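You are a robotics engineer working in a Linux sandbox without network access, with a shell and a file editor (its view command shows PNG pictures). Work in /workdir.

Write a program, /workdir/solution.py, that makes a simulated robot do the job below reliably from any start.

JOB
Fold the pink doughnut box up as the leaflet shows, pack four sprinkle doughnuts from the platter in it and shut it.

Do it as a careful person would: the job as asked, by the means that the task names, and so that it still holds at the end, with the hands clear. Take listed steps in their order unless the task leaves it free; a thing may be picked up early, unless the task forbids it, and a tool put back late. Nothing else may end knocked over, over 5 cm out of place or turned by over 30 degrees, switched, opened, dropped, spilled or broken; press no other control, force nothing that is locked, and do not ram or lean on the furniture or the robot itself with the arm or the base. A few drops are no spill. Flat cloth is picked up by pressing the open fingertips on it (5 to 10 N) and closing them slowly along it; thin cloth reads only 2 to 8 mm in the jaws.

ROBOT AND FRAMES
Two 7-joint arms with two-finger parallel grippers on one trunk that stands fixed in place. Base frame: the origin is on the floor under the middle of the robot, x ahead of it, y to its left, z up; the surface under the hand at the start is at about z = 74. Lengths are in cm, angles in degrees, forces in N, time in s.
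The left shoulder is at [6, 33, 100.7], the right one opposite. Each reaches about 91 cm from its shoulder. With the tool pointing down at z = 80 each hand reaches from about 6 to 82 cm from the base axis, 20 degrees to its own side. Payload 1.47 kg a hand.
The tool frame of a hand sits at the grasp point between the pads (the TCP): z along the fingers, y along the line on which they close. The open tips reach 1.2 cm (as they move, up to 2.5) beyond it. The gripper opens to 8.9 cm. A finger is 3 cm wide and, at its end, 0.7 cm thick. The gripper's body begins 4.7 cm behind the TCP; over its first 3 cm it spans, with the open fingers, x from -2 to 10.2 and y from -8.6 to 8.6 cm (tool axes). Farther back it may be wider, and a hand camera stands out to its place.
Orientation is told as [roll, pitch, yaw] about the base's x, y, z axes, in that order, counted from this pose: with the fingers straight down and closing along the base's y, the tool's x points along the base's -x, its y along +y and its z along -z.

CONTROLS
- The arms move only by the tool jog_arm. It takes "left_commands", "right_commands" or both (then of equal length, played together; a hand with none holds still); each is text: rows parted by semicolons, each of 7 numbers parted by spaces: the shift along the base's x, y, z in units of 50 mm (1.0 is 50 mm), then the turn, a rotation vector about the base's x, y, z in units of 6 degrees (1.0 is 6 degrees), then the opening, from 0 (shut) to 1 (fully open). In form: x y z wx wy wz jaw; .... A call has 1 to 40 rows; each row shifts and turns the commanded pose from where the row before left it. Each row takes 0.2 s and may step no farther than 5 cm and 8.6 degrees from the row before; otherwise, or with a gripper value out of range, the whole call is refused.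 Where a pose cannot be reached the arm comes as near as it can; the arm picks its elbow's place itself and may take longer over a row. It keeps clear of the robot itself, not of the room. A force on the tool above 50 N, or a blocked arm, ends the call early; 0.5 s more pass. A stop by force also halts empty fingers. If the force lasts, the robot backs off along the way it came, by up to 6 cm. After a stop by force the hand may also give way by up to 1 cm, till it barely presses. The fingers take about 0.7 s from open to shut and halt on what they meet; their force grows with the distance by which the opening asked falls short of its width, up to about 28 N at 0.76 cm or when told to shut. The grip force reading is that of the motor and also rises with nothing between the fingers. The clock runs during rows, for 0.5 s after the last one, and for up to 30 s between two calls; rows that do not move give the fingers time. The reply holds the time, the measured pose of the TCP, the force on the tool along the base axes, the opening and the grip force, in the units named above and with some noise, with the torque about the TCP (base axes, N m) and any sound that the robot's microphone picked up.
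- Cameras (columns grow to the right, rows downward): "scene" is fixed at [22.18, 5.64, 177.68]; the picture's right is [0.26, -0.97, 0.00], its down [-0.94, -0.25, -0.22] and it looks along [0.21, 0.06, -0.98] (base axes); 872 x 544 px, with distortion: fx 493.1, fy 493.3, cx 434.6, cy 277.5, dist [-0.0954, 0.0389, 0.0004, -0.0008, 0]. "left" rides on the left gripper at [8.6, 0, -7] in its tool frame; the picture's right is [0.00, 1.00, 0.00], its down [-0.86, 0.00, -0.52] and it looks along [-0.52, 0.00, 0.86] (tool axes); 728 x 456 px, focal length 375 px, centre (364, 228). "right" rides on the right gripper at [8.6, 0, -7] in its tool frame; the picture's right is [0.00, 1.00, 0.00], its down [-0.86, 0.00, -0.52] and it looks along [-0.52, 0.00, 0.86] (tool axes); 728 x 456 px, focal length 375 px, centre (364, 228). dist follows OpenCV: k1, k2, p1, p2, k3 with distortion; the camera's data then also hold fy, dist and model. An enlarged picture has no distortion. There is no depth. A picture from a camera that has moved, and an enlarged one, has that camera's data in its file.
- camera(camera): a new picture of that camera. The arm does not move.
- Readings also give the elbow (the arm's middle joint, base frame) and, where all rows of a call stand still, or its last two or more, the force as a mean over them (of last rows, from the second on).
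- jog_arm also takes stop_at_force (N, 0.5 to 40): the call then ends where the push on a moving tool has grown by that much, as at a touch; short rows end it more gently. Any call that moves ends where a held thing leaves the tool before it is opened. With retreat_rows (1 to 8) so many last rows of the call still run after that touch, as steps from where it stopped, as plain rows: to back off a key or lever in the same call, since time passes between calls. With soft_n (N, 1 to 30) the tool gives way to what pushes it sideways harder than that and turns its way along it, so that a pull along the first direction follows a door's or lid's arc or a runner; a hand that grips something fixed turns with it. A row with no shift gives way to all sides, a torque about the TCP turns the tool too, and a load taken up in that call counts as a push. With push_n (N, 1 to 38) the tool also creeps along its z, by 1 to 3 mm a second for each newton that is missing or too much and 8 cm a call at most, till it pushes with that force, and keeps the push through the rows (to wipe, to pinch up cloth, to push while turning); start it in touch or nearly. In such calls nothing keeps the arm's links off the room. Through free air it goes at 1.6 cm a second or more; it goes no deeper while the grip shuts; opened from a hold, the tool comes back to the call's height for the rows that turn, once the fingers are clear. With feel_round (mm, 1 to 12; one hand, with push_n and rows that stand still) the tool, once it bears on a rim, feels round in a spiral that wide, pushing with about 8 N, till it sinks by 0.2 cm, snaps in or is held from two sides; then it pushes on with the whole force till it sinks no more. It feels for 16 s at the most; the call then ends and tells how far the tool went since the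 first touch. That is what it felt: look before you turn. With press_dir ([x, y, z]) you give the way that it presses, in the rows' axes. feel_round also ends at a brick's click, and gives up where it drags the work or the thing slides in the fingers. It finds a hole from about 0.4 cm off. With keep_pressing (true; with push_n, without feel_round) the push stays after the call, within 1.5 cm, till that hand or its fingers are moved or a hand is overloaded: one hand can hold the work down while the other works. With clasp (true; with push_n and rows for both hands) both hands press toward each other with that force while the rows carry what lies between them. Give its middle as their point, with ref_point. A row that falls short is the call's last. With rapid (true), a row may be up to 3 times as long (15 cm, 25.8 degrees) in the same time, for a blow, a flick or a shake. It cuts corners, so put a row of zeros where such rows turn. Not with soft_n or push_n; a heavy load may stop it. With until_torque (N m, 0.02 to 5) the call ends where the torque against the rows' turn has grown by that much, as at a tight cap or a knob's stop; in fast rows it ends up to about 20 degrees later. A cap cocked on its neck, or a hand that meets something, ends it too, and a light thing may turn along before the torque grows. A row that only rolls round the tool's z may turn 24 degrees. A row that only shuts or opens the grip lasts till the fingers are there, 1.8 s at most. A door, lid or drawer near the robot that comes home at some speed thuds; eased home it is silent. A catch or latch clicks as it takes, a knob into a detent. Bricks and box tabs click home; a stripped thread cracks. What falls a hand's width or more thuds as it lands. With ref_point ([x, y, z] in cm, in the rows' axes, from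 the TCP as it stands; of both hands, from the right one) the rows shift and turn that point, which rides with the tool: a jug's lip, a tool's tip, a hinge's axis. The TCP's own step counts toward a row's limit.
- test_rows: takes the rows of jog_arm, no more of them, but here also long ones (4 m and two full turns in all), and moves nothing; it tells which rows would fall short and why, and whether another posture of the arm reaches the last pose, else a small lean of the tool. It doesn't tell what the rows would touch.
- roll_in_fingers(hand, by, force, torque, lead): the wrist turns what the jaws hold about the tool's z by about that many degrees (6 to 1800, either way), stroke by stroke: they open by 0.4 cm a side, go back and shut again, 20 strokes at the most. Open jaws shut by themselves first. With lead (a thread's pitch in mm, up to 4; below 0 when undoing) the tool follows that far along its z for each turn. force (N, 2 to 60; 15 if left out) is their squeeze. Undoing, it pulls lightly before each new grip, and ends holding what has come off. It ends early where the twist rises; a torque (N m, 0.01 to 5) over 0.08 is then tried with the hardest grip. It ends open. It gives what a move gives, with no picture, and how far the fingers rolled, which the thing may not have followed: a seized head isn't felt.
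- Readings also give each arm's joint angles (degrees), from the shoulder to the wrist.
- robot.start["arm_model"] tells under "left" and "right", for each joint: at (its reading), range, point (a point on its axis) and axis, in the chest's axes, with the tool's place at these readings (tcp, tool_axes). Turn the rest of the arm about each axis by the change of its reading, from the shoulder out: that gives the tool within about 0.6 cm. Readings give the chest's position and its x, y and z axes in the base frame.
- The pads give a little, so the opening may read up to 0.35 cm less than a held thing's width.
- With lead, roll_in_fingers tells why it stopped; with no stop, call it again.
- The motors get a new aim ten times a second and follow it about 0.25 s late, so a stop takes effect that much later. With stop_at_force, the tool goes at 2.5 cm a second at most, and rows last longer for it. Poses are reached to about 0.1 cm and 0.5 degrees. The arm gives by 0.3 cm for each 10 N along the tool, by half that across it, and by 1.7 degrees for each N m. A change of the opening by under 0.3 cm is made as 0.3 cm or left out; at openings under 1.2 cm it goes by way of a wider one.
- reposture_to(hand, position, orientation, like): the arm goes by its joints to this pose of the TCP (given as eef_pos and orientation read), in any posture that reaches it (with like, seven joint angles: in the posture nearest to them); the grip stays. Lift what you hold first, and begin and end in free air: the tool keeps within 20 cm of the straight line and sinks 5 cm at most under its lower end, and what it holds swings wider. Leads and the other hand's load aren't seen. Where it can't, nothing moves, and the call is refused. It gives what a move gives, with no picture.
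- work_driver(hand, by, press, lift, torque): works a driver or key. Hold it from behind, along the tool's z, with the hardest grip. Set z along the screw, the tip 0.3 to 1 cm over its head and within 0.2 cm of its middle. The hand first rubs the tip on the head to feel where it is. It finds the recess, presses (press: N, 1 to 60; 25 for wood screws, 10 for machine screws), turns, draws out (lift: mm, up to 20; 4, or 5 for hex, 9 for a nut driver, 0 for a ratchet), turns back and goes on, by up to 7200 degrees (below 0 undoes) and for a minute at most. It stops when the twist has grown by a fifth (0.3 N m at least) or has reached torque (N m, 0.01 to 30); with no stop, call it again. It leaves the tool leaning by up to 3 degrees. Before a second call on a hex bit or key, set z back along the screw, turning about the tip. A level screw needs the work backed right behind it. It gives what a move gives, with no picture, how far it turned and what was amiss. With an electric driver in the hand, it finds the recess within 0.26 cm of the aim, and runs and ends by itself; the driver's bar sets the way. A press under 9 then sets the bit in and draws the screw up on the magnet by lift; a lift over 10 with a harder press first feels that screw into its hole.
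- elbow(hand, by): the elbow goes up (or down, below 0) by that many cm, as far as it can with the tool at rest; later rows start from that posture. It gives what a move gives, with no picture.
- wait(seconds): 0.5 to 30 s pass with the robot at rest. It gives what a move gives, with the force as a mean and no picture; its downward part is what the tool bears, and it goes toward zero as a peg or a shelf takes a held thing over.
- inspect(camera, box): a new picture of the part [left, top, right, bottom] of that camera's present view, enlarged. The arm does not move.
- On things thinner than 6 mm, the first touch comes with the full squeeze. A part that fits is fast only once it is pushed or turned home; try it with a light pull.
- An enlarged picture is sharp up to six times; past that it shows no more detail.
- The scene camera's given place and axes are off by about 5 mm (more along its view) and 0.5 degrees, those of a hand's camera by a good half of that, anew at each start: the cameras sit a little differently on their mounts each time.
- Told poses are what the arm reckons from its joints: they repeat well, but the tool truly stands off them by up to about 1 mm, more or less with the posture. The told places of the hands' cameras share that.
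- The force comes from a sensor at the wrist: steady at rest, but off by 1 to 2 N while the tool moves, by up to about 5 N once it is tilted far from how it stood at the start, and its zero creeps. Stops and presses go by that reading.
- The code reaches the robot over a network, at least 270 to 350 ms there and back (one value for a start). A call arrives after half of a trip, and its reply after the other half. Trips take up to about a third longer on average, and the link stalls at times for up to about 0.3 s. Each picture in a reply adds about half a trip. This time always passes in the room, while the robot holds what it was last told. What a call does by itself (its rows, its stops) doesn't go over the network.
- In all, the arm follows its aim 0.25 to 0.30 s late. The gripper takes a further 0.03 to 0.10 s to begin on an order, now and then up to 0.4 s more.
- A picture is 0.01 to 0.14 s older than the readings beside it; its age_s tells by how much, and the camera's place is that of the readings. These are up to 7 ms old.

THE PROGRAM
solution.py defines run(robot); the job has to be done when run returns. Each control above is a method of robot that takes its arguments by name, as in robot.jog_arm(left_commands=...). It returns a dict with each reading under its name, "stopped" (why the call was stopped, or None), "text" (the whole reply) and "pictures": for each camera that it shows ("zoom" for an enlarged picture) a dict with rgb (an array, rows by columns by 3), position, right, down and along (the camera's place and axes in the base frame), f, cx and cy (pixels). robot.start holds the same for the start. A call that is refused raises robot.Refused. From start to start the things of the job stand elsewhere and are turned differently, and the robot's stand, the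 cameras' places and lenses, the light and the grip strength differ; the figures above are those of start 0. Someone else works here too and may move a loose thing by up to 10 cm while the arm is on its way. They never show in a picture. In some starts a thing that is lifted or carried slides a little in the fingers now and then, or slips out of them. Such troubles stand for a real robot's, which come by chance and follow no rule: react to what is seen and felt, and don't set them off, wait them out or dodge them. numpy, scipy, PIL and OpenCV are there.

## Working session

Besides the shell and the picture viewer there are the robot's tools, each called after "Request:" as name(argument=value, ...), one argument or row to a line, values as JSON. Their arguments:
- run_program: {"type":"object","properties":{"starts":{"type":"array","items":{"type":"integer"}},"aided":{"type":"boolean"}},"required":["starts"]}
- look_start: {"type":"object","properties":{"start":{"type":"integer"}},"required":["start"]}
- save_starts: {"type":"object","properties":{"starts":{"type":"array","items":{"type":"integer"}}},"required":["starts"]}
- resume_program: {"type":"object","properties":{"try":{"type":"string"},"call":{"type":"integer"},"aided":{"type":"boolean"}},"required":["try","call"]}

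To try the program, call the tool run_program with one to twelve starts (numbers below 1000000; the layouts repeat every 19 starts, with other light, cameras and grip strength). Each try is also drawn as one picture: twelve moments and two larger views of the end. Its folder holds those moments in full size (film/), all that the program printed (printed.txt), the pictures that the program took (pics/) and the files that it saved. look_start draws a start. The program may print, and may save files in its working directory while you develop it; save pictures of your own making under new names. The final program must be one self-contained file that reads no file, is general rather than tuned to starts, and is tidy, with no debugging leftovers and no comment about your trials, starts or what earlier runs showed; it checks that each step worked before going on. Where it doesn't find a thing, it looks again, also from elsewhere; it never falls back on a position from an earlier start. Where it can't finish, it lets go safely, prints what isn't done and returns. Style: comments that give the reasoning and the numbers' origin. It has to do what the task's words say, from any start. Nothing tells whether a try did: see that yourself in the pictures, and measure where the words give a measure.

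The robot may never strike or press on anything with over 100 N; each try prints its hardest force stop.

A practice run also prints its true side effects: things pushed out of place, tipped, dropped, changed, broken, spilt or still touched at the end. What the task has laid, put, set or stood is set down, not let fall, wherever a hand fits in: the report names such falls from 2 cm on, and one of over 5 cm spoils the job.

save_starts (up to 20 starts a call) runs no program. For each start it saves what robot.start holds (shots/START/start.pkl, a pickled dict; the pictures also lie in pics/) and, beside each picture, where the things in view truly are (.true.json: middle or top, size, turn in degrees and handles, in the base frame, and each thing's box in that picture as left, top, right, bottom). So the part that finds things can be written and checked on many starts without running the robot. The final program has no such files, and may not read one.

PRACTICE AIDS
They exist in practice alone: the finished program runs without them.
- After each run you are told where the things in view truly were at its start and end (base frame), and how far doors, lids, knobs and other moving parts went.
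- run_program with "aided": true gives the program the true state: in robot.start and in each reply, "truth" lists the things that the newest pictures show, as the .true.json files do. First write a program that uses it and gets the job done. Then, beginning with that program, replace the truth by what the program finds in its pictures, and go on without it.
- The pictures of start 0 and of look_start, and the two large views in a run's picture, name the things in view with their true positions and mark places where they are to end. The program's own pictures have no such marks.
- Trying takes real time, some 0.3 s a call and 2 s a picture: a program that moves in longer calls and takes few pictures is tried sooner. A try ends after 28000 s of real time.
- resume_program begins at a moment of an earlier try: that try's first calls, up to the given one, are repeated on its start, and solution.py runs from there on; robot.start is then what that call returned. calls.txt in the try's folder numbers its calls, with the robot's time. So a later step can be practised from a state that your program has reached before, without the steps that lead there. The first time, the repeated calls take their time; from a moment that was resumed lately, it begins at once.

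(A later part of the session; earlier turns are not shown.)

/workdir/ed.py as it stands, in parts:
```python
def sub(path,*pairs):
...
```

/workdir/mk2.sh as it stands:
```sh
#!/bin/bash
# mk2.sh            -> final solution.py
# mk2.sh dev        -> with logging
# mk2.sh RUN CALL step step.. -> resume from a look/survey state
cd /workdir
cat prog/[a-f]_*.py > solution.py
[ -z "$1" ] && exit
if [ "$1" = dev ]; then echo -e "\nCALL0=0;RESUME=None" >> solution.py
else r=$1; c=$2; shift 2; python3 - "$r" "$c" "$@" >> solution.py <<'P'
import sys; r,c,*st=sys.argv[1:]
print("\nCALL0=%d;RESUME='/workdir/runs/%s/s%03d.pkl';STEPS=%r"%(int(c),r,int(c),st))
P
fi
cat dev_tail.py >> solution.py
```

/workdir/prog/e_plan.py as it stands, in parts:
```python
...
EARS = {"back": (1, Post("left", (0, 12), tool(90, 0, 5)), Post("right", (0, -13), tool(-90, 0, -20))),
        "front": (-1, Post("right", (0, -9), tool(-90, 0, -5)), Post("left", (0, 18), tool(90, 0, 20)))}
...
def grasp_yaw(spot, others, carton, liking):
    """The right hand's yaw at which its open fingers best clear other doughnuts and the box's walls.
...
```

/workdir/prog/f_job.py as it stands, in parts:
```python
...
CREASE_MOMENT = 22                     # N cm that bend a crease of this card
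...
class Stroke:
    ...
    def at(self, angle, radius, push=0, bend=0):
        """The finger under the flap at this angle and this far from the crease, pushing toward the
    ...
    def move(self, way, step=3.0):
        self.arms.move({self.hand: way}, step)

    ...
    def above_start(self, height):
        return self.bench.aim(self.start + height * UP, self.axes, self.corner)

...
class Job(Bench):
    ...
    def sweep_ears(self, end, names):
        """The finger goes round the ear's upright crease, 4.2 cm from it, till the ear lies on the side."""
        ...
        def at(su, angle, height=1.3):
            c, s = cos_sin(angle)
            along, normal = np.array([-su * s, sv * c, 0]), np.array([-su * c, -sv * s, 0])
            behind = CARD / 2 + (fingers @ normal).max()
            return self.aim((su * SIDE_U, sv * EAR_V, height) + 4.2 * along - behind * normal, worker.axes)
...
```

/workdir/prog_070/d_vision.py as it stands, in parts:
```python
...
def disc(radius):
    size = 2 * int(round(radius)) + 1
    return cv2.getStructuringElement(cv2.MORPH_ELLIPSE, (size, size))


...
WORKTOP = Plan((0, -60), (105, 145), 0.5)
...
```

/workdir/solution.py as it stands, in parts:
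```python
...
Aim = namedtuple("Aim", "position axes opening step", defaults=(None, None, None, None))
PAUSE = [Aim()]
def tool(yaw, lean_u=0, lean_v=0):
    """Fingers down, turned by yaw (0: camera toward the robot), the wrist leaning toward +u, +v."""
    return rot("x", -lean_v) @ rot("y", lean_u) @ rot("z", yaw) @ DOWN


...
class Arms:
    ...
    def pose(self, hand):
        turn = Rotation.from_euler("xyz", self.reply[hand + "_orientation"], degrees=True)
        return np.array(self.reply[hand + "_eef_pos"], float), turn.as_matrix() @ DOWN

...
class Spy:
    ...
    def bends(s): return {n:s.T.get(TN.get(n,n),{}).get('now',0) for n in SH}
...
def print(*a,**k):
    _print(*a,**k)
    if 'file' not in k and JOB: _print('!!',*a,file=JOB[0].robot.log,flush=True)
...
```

Request:
resume_program(
  try="070_start22",
  call=317,
  aided=true,
)

```text
start 22: the program ran to its end; ended at 906 s after 44 calls; force stops 0; side effects: none; picture: runs/074_start22/film.png
truly, at the start (base frame, cm): pink doughnut box middle [44.5, 15.9, 74.1], turned 9.0 degrees; sprinkle doughnut middle [40.2, -16.9, 75.7], turned -81.0 degrees; pink doughnut box inside top [44.5, 16.1, 74.3], turned 9.0 degrees; sprinkle doughnut middle [50.7, -20.0, 75.7], turned -11.0 degrees; sprinkle doughnut middle [43.9, -23.6, 75.7], turned 59.0 degrees; sprinkle doughnut middle [47.1, -13.1, 75.7], turned -151.0 degrees; platter middle [45.5, -18.4, 74.9], turned -151.0 degrees; pink doughnut box front wall middle [46.2, 5.3, 74.1], turned to -0.0 degrees (shut 90.0, open 0.0); pink doughnut box wall top middle [46.7, 2.5, 74.1], turned to -0.0 degrees (shut 90.0, open 0.0); pink doughnut box left side middle [34.5, 14.3, 74.1], turned to -0.0 degrees (shut 90.0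, open 0.0); pink doughnut box inner wall middle [47.1, -0.3, 74.1], turned to 0.0 degrees (shut 90.0, open 0.0); pink doughnut box left front ear middle [36.1, 3.7, 74.1], turned to -0.0 degrees (shut 90.0, open 0.0); pink doughnut box right side middle [54.6, 17.5, 74.1], turned to -0.0 degrees (shut 90.0, open 0.0); pink doughnut box right front ear middle [56.3, 6.9, 74.1], turned to -0.0 degrees (shut 90.0, open 0.0); pink doughnut box back wall middle [42.9, 26.5, 74.1], turned to -0.0 degrees (shut 90.0, open 0.0); pink doughnut box left back ear middle [32.8, 24.9, 74.1], turned to 0.0 degrees (shut 90.0, open 0.0)
truly, at the end (base frame, cm): pink doughnut box middle [44.4, 15.0, 74.1], turned 1.0 degrees; sprinkle doughnut middle [47.9, 18.5, 75.5]; pink doughnut box inside top [44.4, 15.1, 74.3], turned 1.0 degrees; sprinkle doughnut middle [41.1, 18.3, 75.5]; sprinkle doughnut middle [47.7, 11.6, 75.6]; sprinkle doughnut middle [41.2, 12.0, 75.5]; pink doughnut box lid flap middle [44.2, 39.3, 88.0], turned to 66.2 degrees (shut 90.0, open 0.0); pink doughnut box wall top middle [44.5, 7.1, 79.2], turned to 90.7 degrees (shut 90.0, open 0.0); pink doughnut box inner wall middle [44.5, 7.5, 76.7], turned to 88.5 degrees (shut 90.0, open 0.0); pink doughnut box front wall middle [44.5, 6.8, 76.7], turned to 89.4 degrees (shut 90.0, open 0.0); pink doughnut box left side middle [36.8, 14.9, 76.7], turned to 90.0 degrees (shut 90.0, open 0.0); pink doughnut box right side middle [52.1, 15.0, 76.7], turned to 90.0 degrees (shut 90.0, open 0.0); pink doughnut box left lid wing middle [37.1, 32.6, 83.3], turned to 92.3 degrees (shut 90.0, open 0.0); pink doughnut box lid middle [44.2, 33.6, 81.5], turned to 1.4 degrees (shut 90.0, open 0.0); pink doughnut box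 right lid wing middle [51.4, 32.8, 83.3], turned to 91.9 degrees (shut 90.0, open 0.0); pink doughnut box left back ear middle [39.6, 22.9, 76.7], turned to 87.4 degrees (shut 90.0, open 0.0)
truly, parts that move: pink doughnut box front wall turns from 90 (shut) to 0 (open) degrees: -0 at the start, -0 to 89.4 on the way, 89.4 at the end; pink doughnut box wall top turns from 90 (shut) to 0 (open) degrees: -0 at the start, -0 to 90.7 on the way, 90.7 at the end; pink doughnut box left side turns from 90 (shut) to 0 (open) degrees: -0 at the start, -0 to 90 on the way, 90 at the end; pink doughnut box inner wall turns from 90 (shut) to 0 (open) degrees: 0 at the start, 0 to 88.5 on the way, 88.5 at the end; pink doughnut box left front ear turns from 90 (shut) to 0 (open) degrees: -0 at the start, -0 to 89.6 on the way, 89.6 at the end; pink doughnut box right side turns from 90 (shut) to 0 (open) degrees: -0 at the start, -0 to 90 on the way, 90 at the end; pink doughnut box right front ear turns from 90 (shut) to 0 (open) degrees: -0 at the start, -0 to 89.6 on the way, 89.6 at the end; pink doughnut box back wall turns from 90 (shut) to 0 (open) degrees: -0 at the start, -0 to 34.4 on the way, 34.3 at the end
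calls 361 real 203 {'NS': 90, 'FS': 90, 'NFE': 90, 'FFE': 90, 'NBE': 87, 'FBE': 87, 'NW': 92, 'FWi': 92, 'TU': 66, 'FW': 89, 'WT': 91, 'IW': 88, 'BW': 34, 'LID': 1}
```

```bash
cd /workdir && cat runs/074_start22/log.txt | cut -c1-200
```

```text
318 travel<part<look r[ 0.1 -8 15.4] F[ 1 -1 0] w0.0 NS90 FS90 FBE87 NW92 FWi92 TU66 FW89 WT91 IW88 LID2 box(44.5, 15.0, 1.0, 0) 
319 travel<raise_cameras<views_from l[ 0 22.5 23.5] F[0 1 0] w0.0 r[-0 -6.5 15.5] F[ 1 -1 0] w0.0 NBE87 
320 view<views_from<look  
321 view<views_from<look  
== 321 look [44.4 14.9  0.7] err[-0.1 -0.1 -0.3]  ag0.95
322 travel<raise_cameras<views_from r[ -0.2 -44.5 19.5] F[ 1 -1 0] w0.0 BW34 
323 view<views_from<loose_doughnuts  
324 pick<pack<<module> r[ 5.7 -34.8  7.2] F[ 0 -1 1] w5.8  
325 view<pick<pack  
326 pick<pack<<module> r[ 5.6 -35.3  7.2] F[ 0 -1 1] w5.8  
327 lower<pick<pack r[ 5.6 -35.3  3.6] F[ 0 -0 1] w5.8  
328 touch<pick<pack r[ 5.7 -35.3  1.2] F[ 0 -1 2] w5.8  
329 view<pick<pack  
330 pick<pack<<module> r[ 5.7 -35.3  1.2] F[ 0 -1 2] w3.6 g1.1  
331 view<pick<pack  
332 carry<pack<<module> r[ 3 -3.1 7.1] F[ 0 -1 1] w3.6  
333 view<make_sure<carry  
334 view<make_sure<carry NFE90 
335 touch<carry<pack r[ 3 -3.1 0.6] F[ 0 -1 2] w3.6  
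336 let_go<carry<pack r[ 2.9 -3.2 3.5] F[ 0 -0 1] w5.8  
337 rise<part<look r[ 2.8 -3.3 13.1] F[ 0 -0 1] w5.8  
338 travel<part<look r[ 2.8 -7.9 13.1] F[-0 -0 1] w5.8  
339 travel<raise_cameras<views_from l[-0 22.5 23.5] F[1 0 0] w0.0 r[-0.2 -6.7 15.3] F[ 0 -1 0] w0.0  
340 view<views_from<look  
341 view<views_from<look  
== 341 look [44.4 14.9  0.6] err[-0.1 -0.1 -0.4]  ag0.95
342 travel<raise_cameras<views_from r[ 2.1 -46.3 19.4] F[ 0 -1 0] w0.0  
343 view<views_from<loose_doughnuts  
344 pick<pack<<module> r[ -1.3 -38.4  7 ] F[ 0 -0 1] w5.8  
345 view<pick<pack  
346 pick<pack<<module> r[ -1.2 -38.9  7.1] F[ 0 -1 1] w5.8  
347 lower<pick<pack r[ -1.2 -38.9  3.5] F[ 0 -1 1] w5.8  
348 touch<pick<pack r[ -1.2 -38.9  1.2] F[ 0 -1 2] w5.8  stopped in row 12 (right hand): the force on the tool changed by as much as was asked; the commanded pose now 
349 view<pick<pack  
350 pick<pack<<module> r[ -1.1 -38.7  1.4] F[ 0 -0 1] w3.7 g1.5  
351 view<pick<pack  
352 carry<pack<<module> r[-3.3 -3  7.2] F[ 0 -1 1] w3.7 g1.3  
353 view<make_sure<carry  
354 view<make_sure<carry FFE90 
355 touch<carry<pack r[-3.2 -2.9 0.6] F[ 0 -1 3] w3.7 g1.5  
356 let_go<carry<pack r[-3.3 -3  3.5] F[-0 -0 1] w5.8  
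357 rise<part<look r[-3.4 -3 13.2] F[ 0 -0 1] w5.8  
358 travel<part<look r[-3.4 -8 13.1] F[-0 -0 1] w5.8 LID1 
359 travel<raise_cameras<views_from l[ 0 22.5 23.5] F[ 0 -0 -0] w0.0 r[-0.1 -6.5 15.4] F[ 0 -1 0] w0.0  
360 view<views_from<look  
361 view<views_from<look  
== 361 look [44.4 14.9  0.6] err[-0.  -0.1 -0.4]  ag0.94
!! calls 361 real 203 {'NS': 90, 'FS': 90, 'NFE': 90, 'FFE': 90, 'NBE': 87, 'FBE': 87, 'NW': 92, 'FWi': 92, 'TU': 66, 'FW': 89, 'WT': 91, 'IW': 88, 'BW': 34, 'LID': 1}
```

```bash
cd /workdir && awk 'length>120 {print FILENAME":"FNR":"$0}' prog/*.py; ./mk2.sh; python3 - <<'P'
import ast,re,collections
src=open('/workdir/solution.py').read()
t=ast.parse(src)
defs=[]
for n in ast.walk(t):
    if isinstance(n,(ast.FunctionDef,ast.ClassDef)): defs.append(n.name)
for n in t.body:
    if isinstance(n,ast.Assign):
        for x in ast.walk(n.targets[0]):
            if isinstance(x,ast.Name): defs.append(x.id)
use=collections.Counter()
for n in ast.walk(t):
    if isinstance(n,ast.Name) and isinstance(n.ctx,ast.Load): use[n.id]+=1
    if isinstance(n,ast.Attribute) and isinstance(n.ctx,ast.Load): use[n.attr]+=1
print('unused', [d for d in defs if not use[d]])
st=set(n.attr for n in ast.walk(t) if isinstance(n,ast.Attribute) and isinstance(n.ctx,ast.Store))
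print('attr never read',[a for a in st if not use[a]])
for f in ast.walk(t):
    if isinstance(f,ast.FunctionDef):
        loads={n.id for n in ast.walk(f) if isinstance(n,ast.Name) and isinstance(n.ctx,ast.Load)}
        stores={n.id for n in ast.walk(f) if isinstance(n,ast.Name) and isinstance(n.ctx,ast.Store)}|{a.arg for a in f.args.args}
        un=[s for s in stores-loads if s not in('_','self')]
        if un: print(f.name,un)
print(re.findall(r'(?i).*\b(?:run \d|start \d|trial|debug|truth|open\(|pickle).*',src))
P
```

```text
prog/d_vision.py:107:            step = -np.linalg.solve(weighed @ slopes + np.diag(spread ** -2), weighed @ miss + (x - guess) / spread ** 2)
prog/d_vision.py:209:        best = max(best, (score, (*WORKTOP.points[min(row, WORKTOP.shape[0] - 1), min(column, WORKTOP.shape[1] - 1)], yaw)))
prog/d_vision.py:238:        blocked = cv2.morphologyEx((seen & ~free & (x[:, None] > self.edge + 2)).astype(np.uint8), cv2.MORPH_OPEN, disc(2))
prog/e_plan.py:47:                   [(worker._replace(spot=(u, worker.spot[1])), 5.5) for _, worker, _ in EARS.values() for u in (-12, 12)])
prog/f_job.py:8:GRIP_HEIGHT = 0.65                     # of the tips above a doughnut's foot: below its widest, yet off the platter's slope
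prog/f_job.py:264:            self.move([self.at(a, self.length, push, min(CREASE_MOMENT, 1.2 * a) / self.length) for a in angles] + PAUSE)
prog/f_job.py:268:            self.move([self.at(angle, self.length + 1), self.above_start(0.8), self.above_start(0.2)._replace(step=0.3)])
prog/f_job.py:366:                       lambda: self.sweep_ears(end, {su: name for su, name in names.items() if self.carton.bends[name] < 86}),
prog/f_job.py:455:            self.arms.move({"left": [Aim(*self.arms.pose("left"))]})      # from here on it only rests on the floor panel
prog/f_job.py:591:            axes = tool(grasp_yaw(spot, [other for other in others if np.linalg.norm(other - spot) > 3], self.carton, liking))
unused ['run', '__init__', '__init__', '__init__', '__init__', '__init__', '__init__', '__init__', '__init__']
attr never read []
[]
```

```bash
cd /workdir && python3 - <<'P'
from ed import sub
sub('prog/d_vision.py',
'''            step = -np.linalg.solve(weighed @ slopes + np.diag(spread ** -2), weighed @ miss + (x - guess) / spread ** 2)
''','''            step = -np.linalg.solve(weighed @ slopes + np.diag(spread ** -2),
                                    weighed @ miss + (x - guess) / spread ** 2)
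''',
'''        best = max(best, (score, (*WORKTOP.points[min(row, WORKTOP.shape[0] - 1), min(column, WORKTOP.shape[1] - 1)], yaw)))
''','''        middle = WORKTOP.points[min(row, WORKTOP.shape[0] - 1), min(column, WORKTOP.shape[1] - 1)]
        best = max(best, (score, (*middle, yaw)))
''',
'''        blocked = cv2.morphologyEx((seen & ~free & (x[:, None] > self.edge + 2)).astype(np.uint8), cv2.MORPH_OPEN, disc(2))
''','''        blocked = (seen & ~free & (x[:, None] > self.edge + 2)).astype(np.uint8)
        blocked = cv2.morphologyEx(blocked, cv2.MORPH_OPEN, disc(2))
''')
sub('prog/e_plan.py',
'''                   [(worker._replace(spot=(u, worker.spot[1])), 5.5) for _, worker, _ in EARS.values() for u in (-12, 12)])
''','''                   [(worker._replace(spot=(u, worker.spot[1])), 5.5)
                    for _, worker, _ in EARS.values() for u in (-12, 12)])
''')
sub('prog/f_job.py',
'''# of the tips above a doughnut's foot: below its widest, yet off the platter's slope''',
'''# of the tips over a doughnut's foot: below its widest, off the platter's slope''',
'''            self.move([self.at(a, self.length, push, min(CREASE_MOMENT, 1.2 * a) / self.length) for a in angles] + PAUSE)
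''','''            self.move([self.at(a, self.length, push, min(CREASE_MOMENT, 1.2 * a) / self.length) for a in angles]
                      + PAUSE)
''',
'''            self.move([self.at(angle, self.length + 1), self.above_start(0.8), self.above_start(0.2)._replace(step=0.3)])
''','''            self.move([self.at(angle, self.length + 1), self.above_start(0.8),
                       self.above_start(0.2)._replace(step=0.3)])
''',
'''                       lambda: self.sweep_ears(end, {su: name for su, name in names.items() if self.carton.bends[name] < 86}),
''','''                       lambda: self.sweep_ears(end, {su: name for su, name in names.items()
                                                     if self.carton.bends[name] < 86}),
''',
'''            self.arms.move({"left": [Aim(*self.arms.pose("left"))]})      # from here on it only rests on the floor panel
''','''            self.arms.move({"left": [Aim(*self.arms.pose("left"))]})      # from here on it only rests on the card
''',
'''            axes = tool(grasp_yaw(spot, [other for other in others if np.linalg.norm(other - spot) > 3], self.carton, liking))
''','''            neighbours = [other for other in others if np.linalg.norm(other - spot) > 3]
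            axes = tool(grasp_yaw(spot, neighbours, self.carton, liking))
''')
P
./mk2.sh; awk 'length>120' solution.py; python3 -c "import solution" && wc -l solution.py; tail -5 solution.py; rm -rf prog_075; cp -r prog prog_075
python3 -c "
for n in range(95,133): print(n,n%19,end=' | ')"
```

```text
1549 solution.py
            print(f"Stopped, as {snag}.  Not done:", ", ".join(what for what, _ in steps[done:]))
            break
    else:
        print("The box is folded, packed and shut.")
    job.withdraw()
95 0 | 96 1 | 97 2 | 98 3 | 99 4 | 100 5 | 101 6 | 102 7 | 103 8 | 104 9 | 105 10 | 106 11 | 107 12 | 108 13 | 109 14 | 110 15 | 111 16 | 112 17 | 113 18 | 114 0 | 115 1 | 116 2 | 117 3 | 118 4 | 119 5 | 120 6 | 121 7 | 122 8 | 123 9 | 124 10 | 125 11 | 126 12 | 127 13 | 128 14 | 129 15 | 130 16 | 131 17 | 132 18 | 
```

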